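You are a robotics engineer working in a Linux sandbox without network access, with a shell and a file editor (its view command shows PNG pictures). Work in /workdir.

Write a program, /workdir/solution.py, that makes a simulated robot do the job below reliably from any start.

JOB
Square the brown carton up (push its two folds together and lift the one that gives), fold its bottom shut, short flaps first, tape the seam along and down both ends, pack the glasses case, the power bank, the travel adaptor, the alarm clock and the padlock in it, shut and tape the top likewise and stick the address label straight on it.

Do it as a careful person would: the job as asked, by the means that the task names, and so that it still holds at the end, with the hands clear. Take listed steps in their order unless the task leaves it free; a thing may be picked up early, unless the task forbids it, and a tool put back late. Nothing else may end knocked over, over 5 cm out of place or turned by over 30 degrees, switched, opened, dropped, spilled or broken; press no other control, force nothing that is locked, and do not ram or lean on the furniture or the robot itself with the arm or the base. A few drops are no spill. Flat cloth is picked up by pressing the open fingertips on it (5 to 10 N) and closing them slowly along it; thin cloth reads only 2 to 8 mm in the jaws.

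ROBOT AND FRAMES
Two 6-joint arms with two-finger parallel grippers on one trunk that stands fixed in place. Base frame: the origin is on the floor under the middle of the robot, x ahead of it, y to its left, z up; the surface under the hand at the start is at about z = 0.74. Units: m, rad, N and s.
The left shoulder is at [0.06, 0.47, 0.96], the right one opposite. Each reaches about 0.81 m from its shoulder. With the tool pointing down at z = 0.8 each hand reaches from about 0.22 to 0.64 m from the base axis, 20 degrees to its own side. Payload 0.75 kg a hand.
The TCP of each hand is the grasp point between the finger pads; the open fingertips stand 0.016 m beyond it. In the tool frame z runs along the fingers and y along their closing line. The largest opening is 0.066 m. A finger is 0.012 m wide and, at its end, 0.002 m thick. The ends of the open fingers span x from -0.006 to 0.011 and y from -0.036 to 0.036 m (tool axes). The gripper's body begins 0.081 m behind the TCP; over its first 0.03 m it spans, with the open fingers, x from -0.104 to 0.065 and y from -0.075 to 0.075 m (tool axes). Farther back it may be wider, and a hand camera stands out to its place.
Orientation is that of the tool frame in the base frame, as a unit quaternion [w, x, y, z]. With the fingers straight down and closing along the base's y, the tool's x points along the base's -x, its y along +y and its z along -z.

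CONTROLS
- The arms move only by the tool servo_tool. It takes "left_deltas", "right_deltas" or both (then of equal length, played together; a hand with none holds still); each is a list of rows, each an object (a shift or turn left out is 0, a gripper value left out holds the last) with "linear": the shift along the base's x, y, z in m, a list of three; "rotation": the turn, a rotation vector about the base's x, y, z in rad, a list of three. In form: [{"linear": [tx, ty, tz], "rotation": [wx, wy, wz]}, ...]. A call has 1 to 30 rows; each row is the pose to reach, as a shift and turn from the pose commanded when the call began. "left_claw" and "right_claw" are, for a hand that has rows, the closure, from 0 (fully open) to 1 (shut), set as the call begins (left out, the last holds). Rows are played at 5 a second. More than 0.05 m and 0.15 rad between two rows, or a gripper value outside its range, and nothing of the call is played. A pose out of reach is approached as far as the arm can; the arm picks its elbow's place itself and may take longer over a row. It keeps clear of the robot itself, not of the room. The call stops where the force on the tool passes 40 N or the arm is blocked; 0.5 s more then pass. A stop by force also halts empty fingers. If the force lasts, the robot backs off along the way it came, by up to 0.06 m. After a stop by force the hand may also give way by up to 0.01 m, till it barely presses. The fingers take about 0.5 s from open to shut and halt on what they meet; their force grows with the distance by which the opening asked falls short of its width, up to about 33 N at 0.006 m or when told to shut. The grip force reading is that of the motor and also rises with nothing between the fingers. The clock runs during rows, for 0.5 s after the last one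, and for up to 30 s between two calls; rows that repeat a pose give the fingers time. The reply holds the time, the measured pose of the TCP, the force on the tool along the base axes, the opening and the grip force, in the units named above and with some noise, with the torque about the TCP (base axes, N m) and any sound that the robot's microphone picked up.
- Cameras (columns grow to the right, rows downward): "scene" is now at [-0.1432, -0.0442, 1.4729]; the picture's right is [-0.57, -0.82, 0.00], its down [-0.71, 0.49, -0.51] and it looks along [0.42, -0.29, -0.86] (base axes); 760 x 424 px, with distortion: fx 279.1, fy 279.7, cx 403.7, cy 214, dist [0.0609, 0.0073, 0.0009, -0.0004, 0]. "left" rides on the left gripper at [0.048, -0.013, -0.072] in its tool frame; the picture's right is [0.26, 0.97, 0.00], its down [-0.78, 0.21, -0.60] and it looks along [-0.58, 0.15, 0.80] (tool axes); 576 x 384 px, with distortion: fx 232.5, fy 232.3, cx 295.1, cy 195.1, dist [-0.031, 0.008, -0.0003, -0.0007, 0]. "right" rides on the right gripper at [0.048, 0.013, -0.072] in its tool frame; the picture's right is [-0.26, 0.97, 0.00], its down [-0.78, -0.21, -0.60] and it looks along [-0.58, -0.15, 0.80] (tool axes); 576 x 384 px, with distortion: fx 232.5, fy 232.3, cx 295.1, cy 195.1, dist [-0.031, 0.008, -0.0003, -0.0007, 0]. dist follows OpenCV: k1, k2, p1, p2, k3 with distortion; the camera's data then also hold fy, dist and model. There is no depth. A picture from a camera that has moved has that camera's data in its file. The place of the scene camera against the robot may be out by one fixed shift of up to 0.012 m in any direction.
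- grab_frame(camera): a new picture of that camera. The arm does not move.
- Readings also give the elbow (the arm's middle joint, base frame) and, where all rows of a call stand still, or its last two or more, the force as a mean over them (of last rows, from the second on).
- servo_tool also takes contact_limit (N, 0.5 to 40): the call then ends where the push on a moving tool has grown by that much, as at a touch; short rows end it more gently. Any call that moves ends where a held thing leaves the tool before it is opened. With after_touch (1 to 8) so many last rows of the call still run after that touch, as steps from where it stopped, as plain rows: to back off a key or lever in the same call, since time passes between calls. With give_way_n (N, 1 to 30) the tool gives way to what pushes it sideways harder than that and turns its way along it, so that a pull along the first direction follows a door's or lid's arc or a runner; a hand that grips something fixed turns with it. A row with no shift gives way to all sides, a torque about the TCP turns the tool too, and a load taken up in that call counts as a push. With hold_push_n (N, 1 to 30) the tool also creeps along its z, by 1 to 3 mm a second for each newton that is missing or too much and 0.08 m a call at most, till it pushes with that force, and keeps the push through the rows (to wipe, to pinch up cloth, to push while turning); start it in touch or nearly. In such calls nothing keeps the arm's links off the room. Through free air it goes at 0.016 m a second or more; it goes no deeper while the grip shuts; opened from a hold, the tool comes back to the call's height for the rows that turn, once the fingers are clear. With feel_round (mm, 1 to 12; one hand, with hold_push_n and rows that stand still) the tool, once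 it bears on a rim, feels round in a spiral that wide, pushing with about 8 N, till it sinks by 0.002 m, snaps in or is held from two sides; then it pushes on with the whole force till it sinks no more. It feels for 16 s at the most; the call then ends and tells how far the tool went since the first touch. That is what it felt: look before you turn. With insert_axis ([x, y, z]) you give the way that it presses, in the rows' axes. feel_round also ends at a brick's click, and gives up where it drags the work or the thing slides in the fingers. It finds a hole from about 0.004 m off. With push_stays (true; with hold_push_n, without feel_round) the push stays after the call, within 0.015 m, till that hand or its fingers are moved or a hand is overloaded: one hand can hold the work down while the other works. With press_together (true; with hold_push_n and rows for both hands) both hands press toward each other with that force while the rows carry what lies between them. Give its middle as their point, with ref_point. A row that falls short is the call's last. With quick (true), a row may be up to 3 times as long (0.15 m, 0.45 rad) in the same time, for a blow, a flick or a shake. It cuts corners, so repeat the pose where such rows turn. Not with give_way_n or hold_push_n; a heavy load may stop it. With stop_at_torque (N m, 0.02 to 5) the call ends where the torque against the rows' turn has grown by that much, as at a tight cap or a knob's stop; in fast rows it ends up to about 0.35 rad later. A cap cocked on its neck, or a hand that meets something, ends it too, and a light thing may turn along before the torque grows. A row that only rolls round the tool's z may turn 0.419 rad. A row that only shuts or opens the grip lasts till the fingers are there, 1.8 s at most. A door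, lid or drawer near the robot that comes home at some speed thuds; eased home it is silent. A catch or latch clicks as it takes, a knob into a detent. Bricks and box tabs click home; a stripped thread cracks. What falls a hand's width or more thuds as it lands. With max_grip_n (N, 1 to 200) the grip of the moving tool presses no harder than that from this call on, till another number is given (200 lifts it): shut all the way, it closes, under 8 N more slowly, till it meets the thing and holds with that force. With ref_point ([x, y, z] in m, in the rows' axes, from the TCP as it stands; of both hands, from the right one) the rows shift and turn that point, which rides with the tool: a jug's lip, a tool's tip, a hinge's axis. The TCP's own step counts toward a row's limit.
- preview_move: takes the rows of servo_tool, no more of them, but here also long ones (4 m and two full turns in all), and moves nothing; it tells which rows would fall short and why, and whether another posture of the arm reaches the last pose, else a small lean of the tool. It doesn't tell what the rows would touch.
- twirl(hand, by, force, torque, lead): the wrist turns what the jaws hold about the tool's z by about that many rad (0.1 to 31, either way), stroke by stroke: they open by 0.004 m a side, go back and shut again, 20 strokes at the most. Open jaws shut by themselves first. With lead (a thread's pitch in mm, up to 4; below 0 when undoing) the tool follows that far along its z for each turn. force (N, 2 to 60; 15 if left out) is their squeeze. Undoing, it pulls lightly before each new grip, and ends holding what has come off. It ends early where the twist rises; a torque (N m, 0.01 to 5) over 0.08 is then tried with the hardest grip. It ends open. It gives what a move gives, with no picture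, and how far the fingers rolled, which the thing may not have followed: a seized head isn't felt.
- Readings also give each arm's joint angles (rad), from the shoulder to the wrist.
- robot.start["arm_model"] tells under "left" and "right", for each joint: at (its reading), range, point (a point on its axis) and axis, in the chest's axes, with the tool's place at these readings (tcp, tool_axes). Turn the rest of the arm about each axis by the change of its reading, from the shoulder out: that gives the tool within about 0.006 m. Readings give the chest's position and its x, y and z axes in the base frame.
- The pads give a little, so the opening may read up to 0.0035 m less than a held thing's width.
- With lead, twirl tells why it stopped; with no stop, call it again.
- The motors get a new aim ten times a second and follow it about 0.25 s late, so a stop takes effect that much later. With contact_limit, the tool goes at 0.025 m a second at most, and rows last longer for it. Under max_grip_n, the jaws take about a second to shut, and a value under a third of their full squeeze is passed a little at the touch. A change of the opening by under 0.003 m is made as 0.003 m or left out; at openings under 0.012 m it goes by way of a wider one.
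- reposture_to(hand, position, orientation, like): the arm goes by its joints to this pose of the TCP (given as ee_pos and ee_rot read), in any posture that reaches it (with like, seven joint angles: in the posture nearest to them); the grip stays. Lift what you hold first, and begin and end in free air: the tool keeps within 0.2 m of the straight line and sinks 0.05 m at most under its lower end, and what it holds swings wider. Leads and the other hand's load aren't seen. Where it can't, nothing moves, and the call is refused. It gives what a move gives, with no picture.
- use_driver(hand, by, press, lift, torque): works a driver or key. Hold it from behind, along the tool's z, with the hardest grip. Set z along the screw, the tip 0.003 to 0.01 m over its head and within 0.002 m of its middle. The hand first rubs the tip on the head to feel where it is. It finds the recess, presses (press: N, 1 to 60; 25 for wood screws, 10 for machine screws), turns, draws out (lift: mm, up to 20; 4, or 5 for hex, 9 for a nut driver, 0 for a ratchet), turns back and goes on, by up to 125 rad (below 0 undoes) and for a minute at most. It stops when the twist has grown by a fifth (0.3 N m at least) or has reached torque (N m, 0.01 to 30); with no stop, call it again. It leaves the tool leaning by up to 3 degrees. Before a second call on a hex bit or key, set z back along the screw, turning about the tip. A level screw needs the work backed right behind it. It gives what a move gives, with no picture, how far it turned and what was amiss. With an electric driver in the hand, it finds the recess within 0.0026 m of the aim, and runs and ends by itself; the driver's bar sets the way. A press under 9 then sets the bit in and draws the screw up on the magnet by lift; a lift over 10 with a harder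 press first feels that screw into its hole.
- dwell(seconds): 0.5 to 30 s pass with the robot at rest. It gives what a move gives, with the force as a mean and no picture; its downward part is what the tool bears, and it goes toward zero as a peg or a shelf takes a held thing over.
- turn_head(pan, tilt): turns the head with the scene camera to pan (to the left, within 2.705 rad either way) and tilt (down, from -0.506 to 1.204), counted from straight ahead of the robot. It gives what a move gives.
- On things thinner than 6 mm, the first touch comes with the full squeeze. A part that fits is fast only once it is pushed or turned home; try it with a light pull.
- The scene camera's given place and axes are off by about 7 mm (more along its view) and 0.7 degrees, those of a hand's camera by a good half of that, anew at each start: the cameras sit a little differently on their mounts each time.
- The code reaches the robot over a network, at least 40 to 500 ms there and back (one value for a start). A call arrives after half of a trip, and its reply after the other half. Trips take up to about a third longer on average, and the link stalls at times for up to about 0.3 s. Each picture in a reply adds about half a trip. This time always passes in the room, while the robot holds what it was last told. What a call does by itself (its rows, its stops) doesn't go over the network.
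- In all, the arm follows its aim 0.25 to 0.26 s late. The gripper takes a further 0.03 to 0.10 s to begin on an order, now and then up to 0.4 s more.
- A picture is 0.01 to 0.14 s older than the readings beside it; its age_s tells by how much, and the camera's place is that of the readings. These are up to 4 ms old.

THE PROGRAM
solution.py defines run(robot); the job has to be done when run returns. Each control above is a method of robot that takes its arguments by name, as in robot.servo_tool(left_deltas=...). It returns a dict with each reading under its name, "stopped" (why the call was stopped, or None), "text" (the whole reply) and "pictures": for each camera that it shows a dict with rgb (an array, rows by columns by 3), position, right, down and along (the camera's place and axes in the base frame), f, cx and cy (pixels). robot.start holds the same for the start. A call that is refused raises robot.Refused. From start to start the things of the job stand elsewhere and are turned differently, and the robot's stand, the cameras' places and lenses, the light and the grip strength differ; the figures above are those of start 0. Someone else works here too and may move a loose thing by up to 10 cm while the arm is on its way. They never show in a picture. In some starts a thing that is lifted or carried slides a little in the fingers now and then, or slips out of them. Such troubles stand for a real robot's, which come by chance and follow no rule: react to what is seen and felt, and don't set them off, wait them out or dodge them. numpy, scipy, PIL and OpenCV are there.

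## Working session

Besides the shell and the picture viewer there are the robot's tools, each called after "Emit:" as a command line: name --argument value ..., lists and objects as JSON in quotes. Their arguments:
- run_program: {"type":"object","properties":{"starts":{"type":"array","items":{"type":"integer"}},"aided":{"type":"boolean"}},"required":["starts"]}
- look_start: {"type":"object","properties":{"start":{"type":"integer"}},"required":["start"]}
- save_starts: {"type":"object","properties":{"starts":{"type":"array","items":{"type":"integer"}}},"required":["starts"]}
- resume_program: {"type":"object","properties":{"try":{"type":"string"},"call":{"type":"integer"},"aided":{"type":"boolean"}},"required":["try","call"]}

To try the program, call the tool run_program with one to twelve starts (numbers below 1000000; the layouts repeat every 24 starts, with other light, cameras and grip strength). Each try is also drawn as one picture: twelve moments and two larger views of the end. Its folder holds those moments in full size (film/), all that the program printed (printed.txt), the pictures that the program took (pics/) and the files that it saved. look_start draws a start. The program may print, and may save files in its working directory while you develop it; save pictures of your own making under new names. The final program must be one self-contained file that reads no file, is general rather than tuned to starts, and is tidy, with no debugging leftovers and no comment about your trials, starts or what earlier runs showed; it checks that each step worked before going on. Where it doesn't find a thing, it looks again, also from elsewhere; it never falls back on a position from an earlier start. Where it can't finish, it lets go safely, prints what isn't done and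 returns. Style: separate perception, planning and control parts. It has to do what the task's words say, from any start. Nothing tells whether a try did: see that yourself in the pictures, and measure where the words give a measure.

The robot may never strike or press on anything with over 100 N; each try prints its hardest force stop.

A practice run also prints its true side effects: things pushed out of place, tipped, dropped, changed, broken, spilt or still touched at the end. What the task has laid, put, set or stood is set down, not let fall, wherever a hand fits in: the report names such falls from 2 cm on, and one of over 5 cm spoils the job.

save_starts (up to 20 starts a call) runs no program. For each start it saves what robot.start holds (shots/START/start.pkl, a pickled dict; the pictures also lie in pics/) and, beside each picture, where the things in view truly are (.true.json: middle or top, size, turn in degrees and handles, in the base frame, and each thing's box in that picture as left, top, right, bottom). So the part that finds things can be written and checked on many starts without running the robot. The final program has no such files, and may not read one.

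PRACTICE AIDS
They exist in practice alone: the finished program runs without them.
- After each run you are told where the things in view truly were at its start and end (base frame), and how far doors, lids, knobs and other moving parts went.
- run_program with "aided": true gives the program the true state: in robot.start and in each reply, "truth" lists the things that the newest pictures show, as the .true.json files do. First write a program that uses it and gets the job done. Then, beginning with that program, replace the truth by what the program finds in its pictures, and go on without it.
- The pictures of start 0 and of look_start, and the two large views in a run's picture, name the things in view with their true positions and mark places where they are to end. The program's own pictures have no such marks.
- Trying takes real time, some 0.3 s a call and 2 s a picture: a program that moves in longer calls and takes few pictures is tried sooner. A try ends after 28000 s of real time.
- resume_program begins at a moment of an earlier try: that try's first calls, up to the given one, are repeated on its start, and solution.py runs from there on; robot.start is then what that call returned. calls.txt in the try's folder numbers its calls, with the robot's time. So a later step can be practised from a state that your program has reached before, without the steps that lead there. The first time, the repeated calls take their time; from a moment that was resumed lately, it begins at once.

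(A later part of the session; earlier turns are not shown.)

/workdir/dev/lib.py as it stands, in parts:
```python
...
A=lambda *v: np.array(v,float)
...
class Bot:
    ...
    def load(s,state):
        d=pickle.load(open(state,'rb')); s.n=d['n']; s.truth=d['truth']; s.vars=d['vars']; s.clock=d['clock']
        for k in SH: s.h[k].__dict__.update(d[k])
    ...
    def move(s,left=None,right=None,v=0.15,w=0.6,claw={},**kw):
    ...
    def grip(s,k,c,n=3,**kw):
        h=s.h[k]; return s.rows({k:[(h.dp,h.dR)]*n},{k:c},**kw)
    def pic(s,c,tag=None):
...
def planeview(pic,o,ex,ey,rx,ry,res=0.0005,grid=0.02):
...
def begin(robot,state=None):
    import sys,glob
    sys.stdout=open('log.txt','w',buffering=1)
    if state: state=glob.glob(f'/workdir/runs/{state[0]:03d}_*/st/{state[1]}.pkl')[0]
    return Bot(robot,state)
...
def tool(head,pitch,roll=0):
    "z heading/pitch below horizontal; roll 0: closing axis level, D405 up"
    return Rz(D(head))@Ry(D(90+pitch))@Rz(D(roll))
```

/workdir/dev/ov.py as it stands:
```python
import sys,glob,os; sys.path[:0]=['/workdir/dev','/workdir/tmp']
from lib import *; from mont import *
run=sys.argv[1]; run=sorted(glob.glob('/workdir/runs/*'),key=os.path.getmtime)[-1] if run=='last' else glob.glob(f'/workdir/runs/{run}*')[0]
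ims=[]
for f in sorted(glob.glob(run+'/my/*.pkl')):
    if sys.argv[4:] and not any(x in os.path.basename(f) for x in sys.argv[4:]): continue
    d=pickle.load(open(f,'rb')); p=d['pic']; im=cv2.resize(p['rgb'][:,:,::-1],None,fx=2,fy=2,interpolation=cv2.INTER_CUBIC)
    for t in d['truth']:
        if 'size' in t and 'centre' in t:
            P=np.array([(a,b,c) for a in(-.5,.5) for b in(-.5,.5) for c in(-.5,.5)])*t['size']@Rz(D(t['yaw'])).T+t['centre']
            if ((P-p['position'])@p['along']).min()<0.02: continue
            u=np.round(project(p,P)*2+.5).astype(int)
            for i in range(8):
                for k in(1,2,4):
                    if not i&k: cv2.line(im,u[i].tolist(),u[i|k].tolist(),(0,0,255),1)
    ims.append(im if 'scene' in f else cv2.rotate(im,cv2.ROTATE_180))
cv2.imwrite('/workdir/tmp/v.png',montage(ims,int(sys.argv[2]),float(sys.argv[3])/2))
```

View /workdir/tmp/v.png

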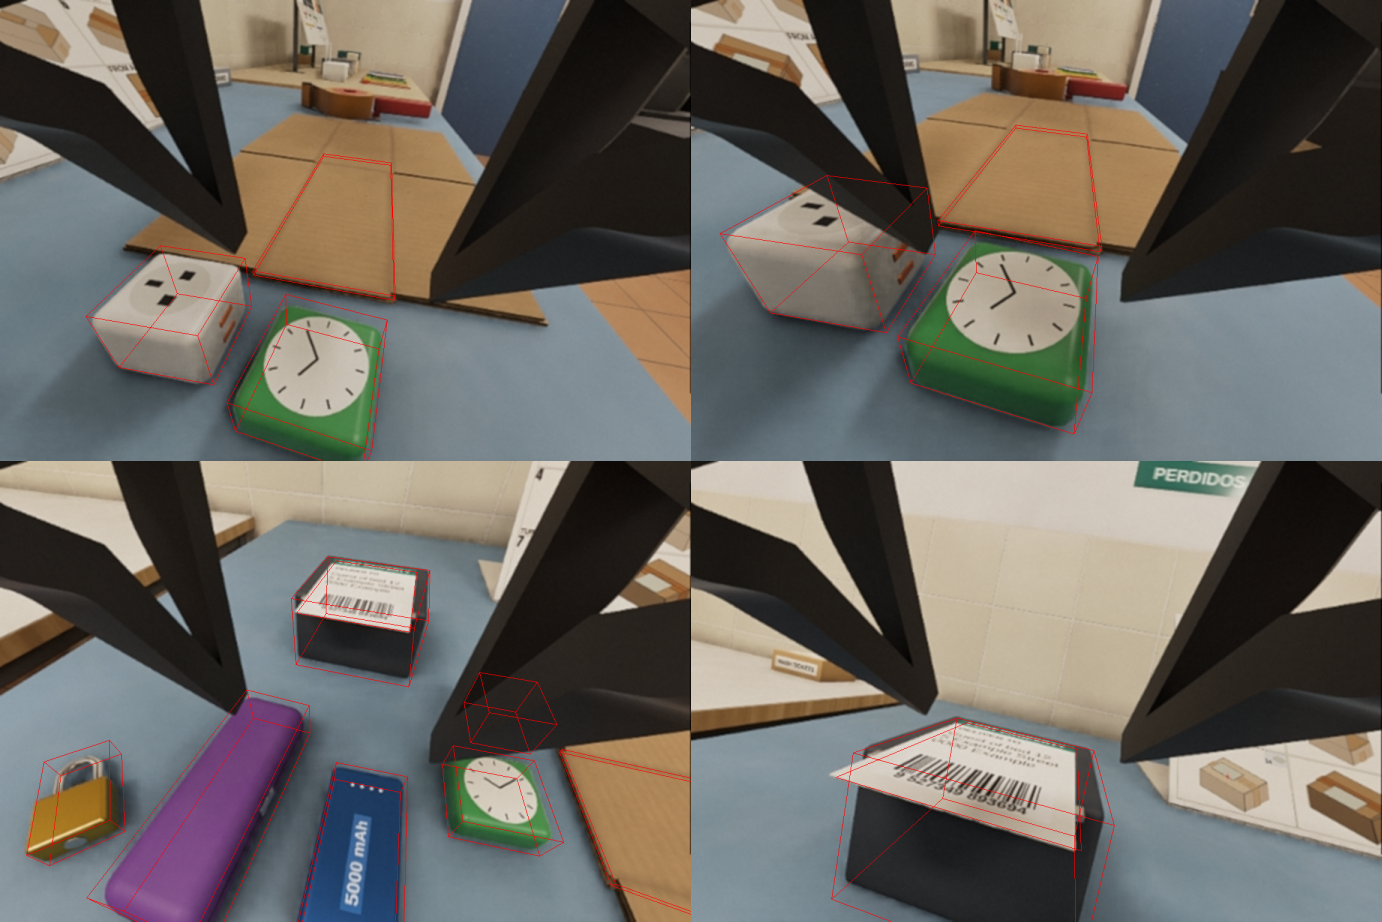

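```bash
cd /workdir && ls runs/018_start14/film | head -30; cat runs/018_start14/calls.txt | cut -c1-900
```

```text
00_0s.png
01_0s.png
02_0s.png
03_6s.png
04_6s.png
05_6s.png
06_6s.png
07_6s.png
08_6s.png
09_8s.png
10_8s.png
11_8s.png
1 1.4 s turn_head
2 3.7 s reposture_to
3 5.8 s servo_tool
4 7.8 s servo_tool
```

View /workdir/runs/018_start14/film.png

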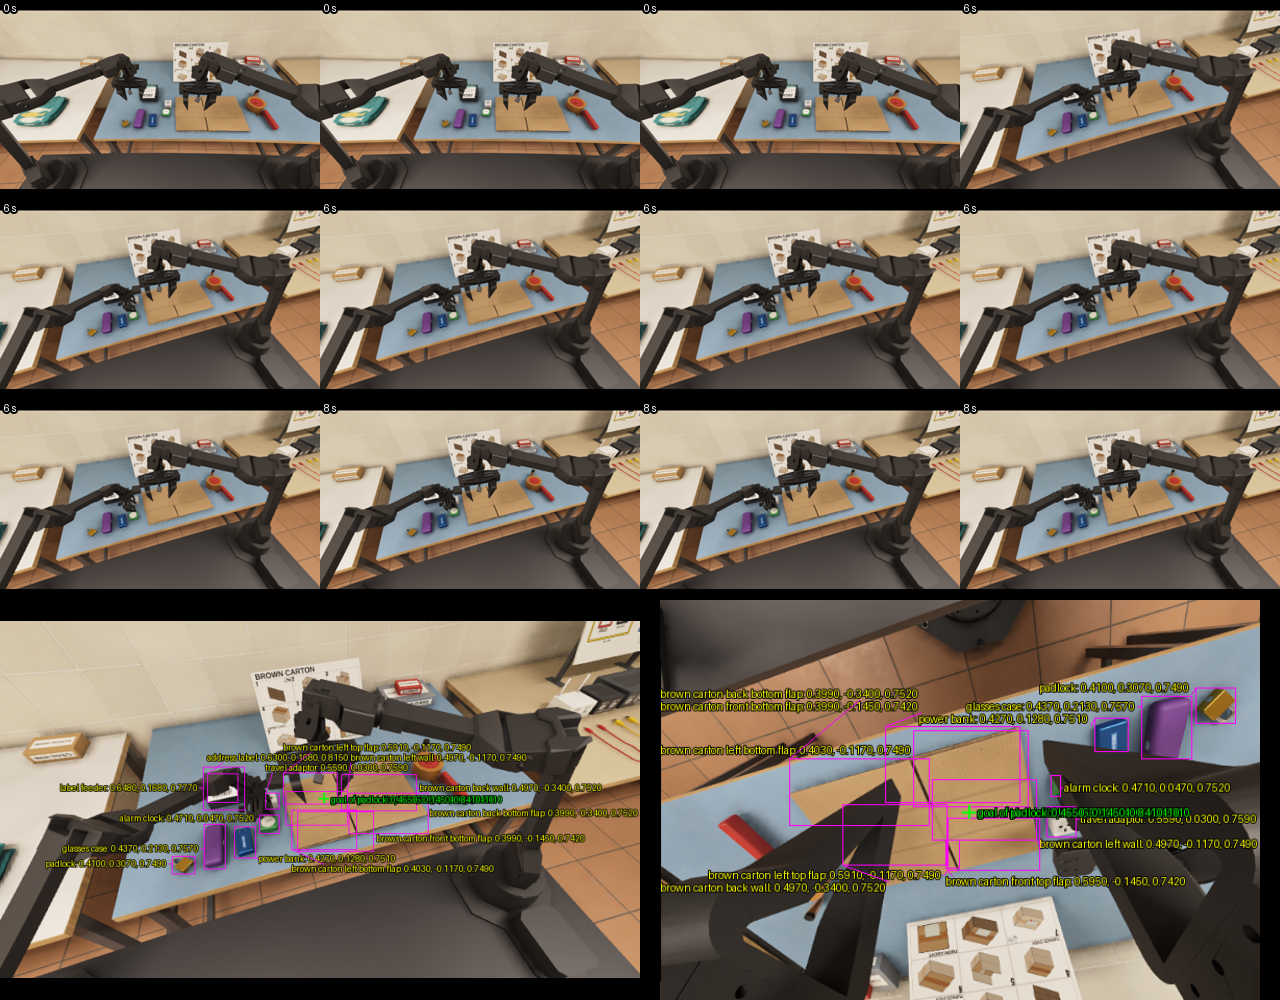

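```bash
cd /workdir && python3 - <<'EOF'
import sys,glob; sys.path[:0]=['/workdir/dev','/workdir/tmp']
from lib import *
for f in sorted(glob.glob('runs/019_start14/my/*.pkl')):
    d=pickle.load(open(f,'rb')); print(f,[ (t['centre'],t['yaw'],t['size']) for t in d['truth'] if 'clock' in t['name']])
d=pickle.load(open('runs/019_start14/my/004_left.pkl','rb')); h=d['hands']['left']; p=d['pic']
im=planeview(p,A(0.56,0.09,0.765),A(0,-1,0),A(-1,0,0),(0,0.1),(0,0.14),0.0002,0.01)
for s in(1,-1):
    t=h['p']+h['R']@A(0.0037,s*0.033,0.016); print(t); cv2.circle(im,(int((0.09-t[1])/0.0002),int((0.56-t[0])/0.0002)),6,(0,0,255),-1)
cv2.imwrite('tmp/v.png',im)
EOF
```

```text
runs/019_start14/my/002_left.pkl [([0.487, 0.043, 0.752], -95.0, [0.056, 0.054, 0.025])]
runs/019_start14/my/004_left.pkl [([0.487, 0.043, 0.752], -95.0, [0.056, 0.054, 0.025])]
runs/019_start14/my/006_left.pkl [([0.481, 0.047, 0.752], -87.0, [0.056, 0.054, 0.025])]
runs/019_start14/my/008_left.pkl [([0.481, 0.047, 0.752], -87.0, [0.056, 0.054, 0.025])]
[0.5199 0.0359 0.7733]
[0.4542 0.0418 0.773 ]
```

View /workdir/tmp/v.png

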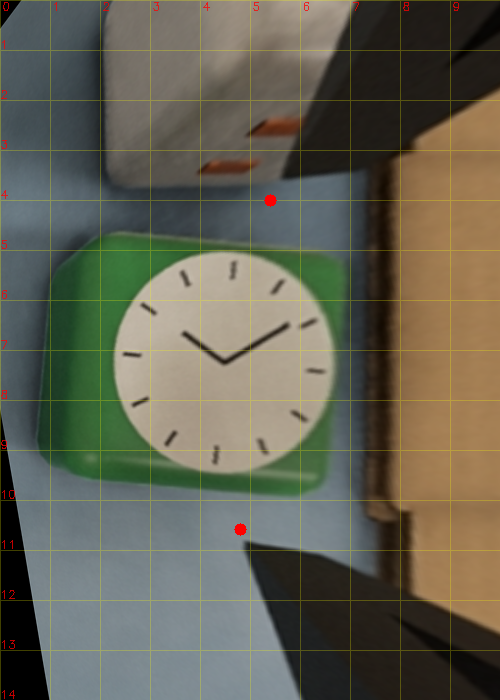

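```bash
cd /workdir && cat > solution.py <<'EOF'
import sys; sys.path.insert(0,'/workdir/dev')
from lib import *
def run(robot):
    b=begin(robot,(19,4)); p=A(0.487,0.043,0.759); R=tool(-95,70)
    for d in (0.02,0.014,0.007,0):
        b.move(left=(p+Z*d,R),v=0.03); b.pic('left')
    b.grip('left',1,4); b.pic('left')
EOF
```

```text
(no output)
```

Emit:
resume_program --try "019_start14" --call 4 --aided true

```text
start 14: the program ran to its end; ended at 14 s after 10 calls; force stops 0; side effects: lost clock is still touched; picture: runs/020_start14/film.png
truly, at the start (base frame, m): brown carton middle [0.497, -0.145, 0.742], turned -90.0 degrees; glasses case middle [0.437, 0.213, 0.757], turned -2.0 degrees; brown carton inside top [0.455, -0.145, 0.841], turned -90.0 degrees; power bank middle [0.427, 0.128, 0.751], turned 3.0 degrees; travel adaptor middle [0.559, 0.03, 0.759], turned -88.0 degrees; alarm clock middle [0.487, 0.043, 0.752], turned -95.0 degrees; padlock middle [0.41, 0.307, 0.749], turned -45.0 degrees; address label middle [0.63, 0.168, 0.815], turned -90.0 degrees; brown carton left bottom flap middle [0.403, -0.117, 0.749], turned to 0.0 degrees (shut 90.0, open 0.0); brown carton front bottom flap middle [0.399, -0.145, 0.742], turned to 0.0 degrees (shut 90.0, open 0.0); label feeder middle [0.648, 0.168, 0.777], turned -90.0 degrees; brown carton left wall middle [0.497, -0.117, 0.749], turned to 2.0 degrees (shut 90.0, open 0.0); brown carton back bottom flap middle [0.399, -0.34, 0.752], turned to 0.0 degrees (shut 90.0, open 0.0); brown carton right bottom flap middle [0.403, -0.368, 0.745], turned to -0.0 degrees (shut 90.0, open 0.0)
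truly, at the end (base frame, m): brown carton middle [0.497, -0.145, 0.742], turned -90.0 degrees; glasses case middle [0.437, 0.213, 0.757], turned -2.0 degrees; brown carton inside top [0.455, -0.145, 0.841], turned -90.0 degrees; power bank middle [0.427, 0.128, 0.751], turned 3.0 degrees; travel adaptor middle [0.561, 0.029, 0.759], turned -90.0 degrees; alarm clock middle [0.486, 0.042, 0.753], turned -95.0 degrees; padlock middle [0.41, 0.307, 0.749], turned -45.0 degrees; address label middle [0.63, 0.168, 0.815], turned -90.0 degrees; brown carton left wall middle [0.497, -0.117, 0.749], turned to 2.0 degrees (shut 90.0, open 0.0); brown carton left bottom flap middle [0.403, -0.117, 0.749], turned to 0.0 degrees (shut 90.0, open 0.0); brown carton left top flap middle [0.591, -0.117, 0.749], turned to 0.0 degrees (shut 90.0, open 0.0); brown carton front bottom flap middle [0.399, -0.145, 0.742], turned to 0.0 degrees (shut 90.0, open 0.0); label feeder middle [0.648, 0.168, 0.777], turned -90.0 degrees; brown carton front top flap middle [0.595, -0.145, 0.742], turned to 0.0 degrees (shut 90.0, open 0.0); brown carton back wall middle [0.497, -0.34, 0.752], turned to 178.0 degrees (shut 90.0, open 0.0); brown carton back bottom flap middle [0.399, -0.34, 0.752], turned to 0.0 degrees (shut 90.0, open 0.0)
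truly, parts that move: brown carton left bottom flap turns from 90 (shut) to 0 (open) degrees: 0 at the start, 0 to 0 on the way, 0 at the end; brown carton front bottom flap turns from 90 (shut) to 0 (open) degrees: 0 at the start, 0 to 0 on the way, 0 at the end; brown carton left wall turns from 90 (shut) to 0 (open) degrees: 2 at the start, 2 to 2 on the way, 2 at the end; brown carton back bottom flap turns from 90 (shut) to 0 (open) degrees: 0 at the start, 0 to 0 on the way, 0 at the end; brown carton right bottom flap turns from 90 (shut) to 0 (open) degrees: -0 at the start, -0 to -0 on the way, -0 at the end; brown carton left top flap turns from 90 (shut) to 0 (open) degrees: 0 at the start, 0 to 0 on the way, 0 at the end; brown carton front top flap turns from 90 (shut) to 0 (open) degrees: 0 at the start, 0 to 0 on the way, 0 at the end; brown carton back wall turns from 90 (shut) to 0 (open) degrees: 178 at the start, 178 to 178 on the way, 178 at the end
```

```bash
cd /workdir && dev/log; python3 dev/ov.py last 3 0.8 006 010 014
```

```text
/workdir/runs/020_start14/
[5 t=6.0] l p=[0.487 0.041 0.782] err=[0.2 -2. 3.1] rerr=[-0.4 -0.2 -0.2] f=[2.4 -1.7 4.8] op=0.066 g=0.1
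[7 t=7.7] l p=[0.487 0.041 0.776] err=[-0.1 -1.8 2.6] rerr=[-0.4 -0.1 -0.2] f=[1.3 0.1 4.3] op=0.066 g=0.1
[9 t=9.4] l p=[0.487 0.041 0.769] err=[0. -1.8 2.7] rerr=[-0.5 -0.1 -0.] f=[-1.4 0.4 4.5] op=0.066 g=0.1
[11 t=11.1] l p=[0.486 0.043 0.76] err=[-1.4 -0.3 0.6] rerr=[-0.2 0.2 -0.1] f=[-11. 8.5 4.6] op=0.066 g=0.1
[13 t=13.3] l p=[0.487 0.042 0.759] err=[-0.4 -0.8 0.3] rerr=[-0.2 0.1 0.2] f=[-8.8 7.2 3.8] op=0.0533 g=20.2
```

View /workdir/tmp/v.png

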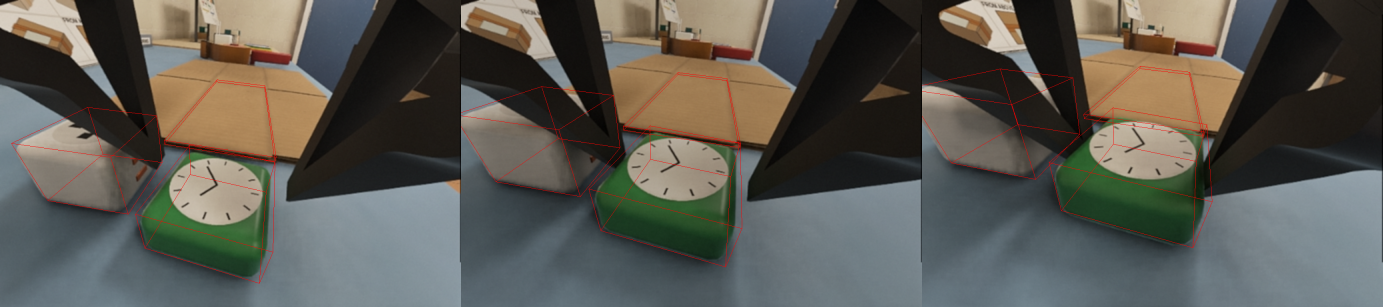

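```bash
cd /workdir && cat > solution.py <<'EOF'
import sys; sys.path.insert(0,'/workdir/dev')
from lib import *
def run(robot):
    b=begin(robot,(19,2)); p=A(0.487,0.043,0.759); R=tool(-95,70)
    for v in (0.02,0.04,0.06,0.1):
        print('v',v); b.move(left=(p+Z*0.012,R),v=v); b.move(left=(p+Z*0.07,R),v=0.03,quiet=True)
    b.move(left=(p,R),v=0.06); b.pic('left'); print(b.truth['alarm clock'])
EOF
```

```text
(no output)
```

Emit:
resume_program --try "019_start14" --call 2 --aided true

```text
start 14: the program ran to its end; ended at 26 s after 10 calls; force stops 0; side effects: lost adaptor is still touched; picture: runs/021_start14/film.png
truly, at the start (base frame, m): brown carton middle [0.497, -0.145, 0.742], turned -90.0 degrees; glasses case middle [0.437, 0.213, 0.757], turned -2.0 degrees; brown carton inside top [0.455, -0.145, 0.841], turned -90.0 degrees; power bank middle [0.427, 0.128, 0.751], turned 3.0 degrees; travel adaptor middle [0.559, 0.03, 0.759], turned -88.0 degrees; alarm clock middle [0.487, 0.043, 0.752], turned -95.0 degrees; padlock middle [0.41, 0.307, 0.749], turned -45.0 degrees; address label middle [0.63, 0.168, 0.815], turned -90.0 degrees; brown carton left bottom flap middle [0.403, -0.117, 0.749], turned to 0.0 degrees (shut 90.0, open 0.0); brown carton front bottom flap middle [0.399, -0.145, 0.742], turned to 0.0 degrees (shut 90.0, open 0.0); label feeder middle [0.648, 0.168, 0.777], turned -90.0 degrees; brown carton left wall middle [0.497, -0.117, 0.749], turned to 2.0 degrees (shut 90.0, open 0.0); brown carton back bottom flap middle [0.399, -0.34, 0.752], turned to 0.0 degrees (shut 90.0, open 0.0); brown carton right bottom flap middle [0.403, -0.368, 0.745], turned to -0.0 degrees (shut 90.0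, open 0.0)
truly, at the end (base frame, m): brown carton middle [0.497, -0.145, 0.742], turned -90.0 degrees; glasses case middle [0.437, 0.213, 0.757], turned -2.0 degrees; brown carton inside top [0.455, -0.145, 0.841], turned -90.0 degrees; power bank middle [0.427, 0.128, 0.751], turned 3.0 degrees; travel adaptor middle [0.561, 0.029, 0.759], turned -90.0 degrees; alarm clock middle [0.487, 0.043, 0.752], turned -95.0 degrees; padlock middle [0.41, 0.307, 0.749], turned -45.0 degrees; address label middle [0.63, 0.168, 0.815], turned -90.0 degrees; brown carton left wall middle [0.497, -0.117, 0.749], turned to 2.0 degrees (shut 90.0, open 0.0); brown carton left bottom flap middle [0.403, -0.117, 0.749], turned to 0.0 degrees (shut 90.0, open 0.0); brown carton left top flap middle [0.591, -0.117, 0.749], turned to 0.0 degrees (shut 90.0, open 0.0); brown carton front bottom flap middle [0.399, -0.145, 0.742], turned to 0.0 degrees (shut 90.0, open 0.0); label feeder middle [0.648, 0.168, 0.777], turned -90.0 degrees; brown carton front top flap middle [0.595, -0.145, 0.742], turned to 0.0 degrees (shut 90.0, open 0.0); brown carton back wall middle [0.497, -0.34, 0.752], turned to 178.0 degrees (shut 90.0, open 0.0); brown carton back bottom flap middle [0.399, -0.34, 0.752], turned to 0.0 degrees (shut 90.0, open 0.0)
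truly, parts that move: brown carton left bottom flap turns from 90 (shut) to 0 (open) degrees: 0 at the start, 0 to 0 on the way, 0 at the end; brown carton front bottom flap turns from 90 (shut) to 0 (open) degrees: 0 at the start, 0 to 0 on the way, 0 at the end; brown carton left wall turns from 90 (shut) to 0 (open) degrees: 2 at the start, 2 to 2 on the way, 2 at the end; brown carton back bottom flap turns from 90 (shut) to 0 (open) degrees: 0 at the start, 0 to 0 on the way, 0 at the end; brown carton right bottom flap turns from 90 (shut) to 0 (open) degrees: -0 at the start, -0 to -0 on the way, -0 at the end; brown carton left top flap turns from 90 (shut) to 0 (open) degrees: 0 at the start, 0 to 0 on the way, 0 at the end; brown carton front top flap turns from 90 (shut) to 0 (open) degrees: 0 at the start, 0 to 0 on the way, 0 at the end; brown carton back wall turns from 90 (shut) to 0 (open) degrees: 178 at the start, 178 to 178 on the way, 178 at the end
```

```bash
cd /workdir && dev/log
```

```text
/workdir/runs/021_start14/
v 0.02
[3 t=6.5] l p=[0.488 0.042 0.775] err=[0.5 -1.2 3.8] rerr=[-0.5 -0.3 -0.3] f=[2.8 -1.6 4.1] op=0.066 g=0.0
v 0.04
[5 t=11.7] l p=[0.489 0.042 0.775] err=[1.5 -1.2 4.] rerr=[-0.2 -0.2 -0.2] f=[2.7 -2.1 3.6] op=0.066 g=0.0
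v 0.06
[7 t=16.4] l p=[0.488 0.043 0.775] err=[1.1 -0.1 4.3] rerr=[-0.2 -0.5 -0.2] f=[2.8 -1.2 4.8] op=0.066 g=0.1
v 0.1
[9 t=20.6] l p=[0.488 0.043 0.773] err=[0.9 0.4 1.7] rerr=[-0.2 -0.5 -0.2] f=[1.3 -2.3 4.4] op=0.066 g=0.0
[11 t=25.5] l p=[0.487 0.044 0.761] err=[-0.1 1.1 2.4] rerr=[0. -0.1 -0.3] f=[-5.3 3.4 4.5] op=0.066 g=0.1
{'name': 'alarm clock', 'centre': [0.487, 0.043, 0.752], 'size': [0.056, 0.054, 0.025], 'yaw': -95.0, 'tilt': 0, 'foot_top_z': [0.74, 0.765], 'n': 12}
```

```bash
cd /workdir; ls; wc -l dev/*
```

```text
dev
pics
runs
shots
solution.py
start0
tmp
      0 dev/__pycache__
     58 dev/calib0.py
     34 dev/calib1.py
     12 dev/calib2.py
     25 dev/calib3.py
     28 dev/dry
     40 dev/exp_stand.py
     39 dev/fing.py
     19 dev/layouts.py
    211 dev/lib.py
      2 dev/log
     17 dev/ov.py
     18 dev/view.py
    503 totalwc: dev/__pycache__: Is a directory
```

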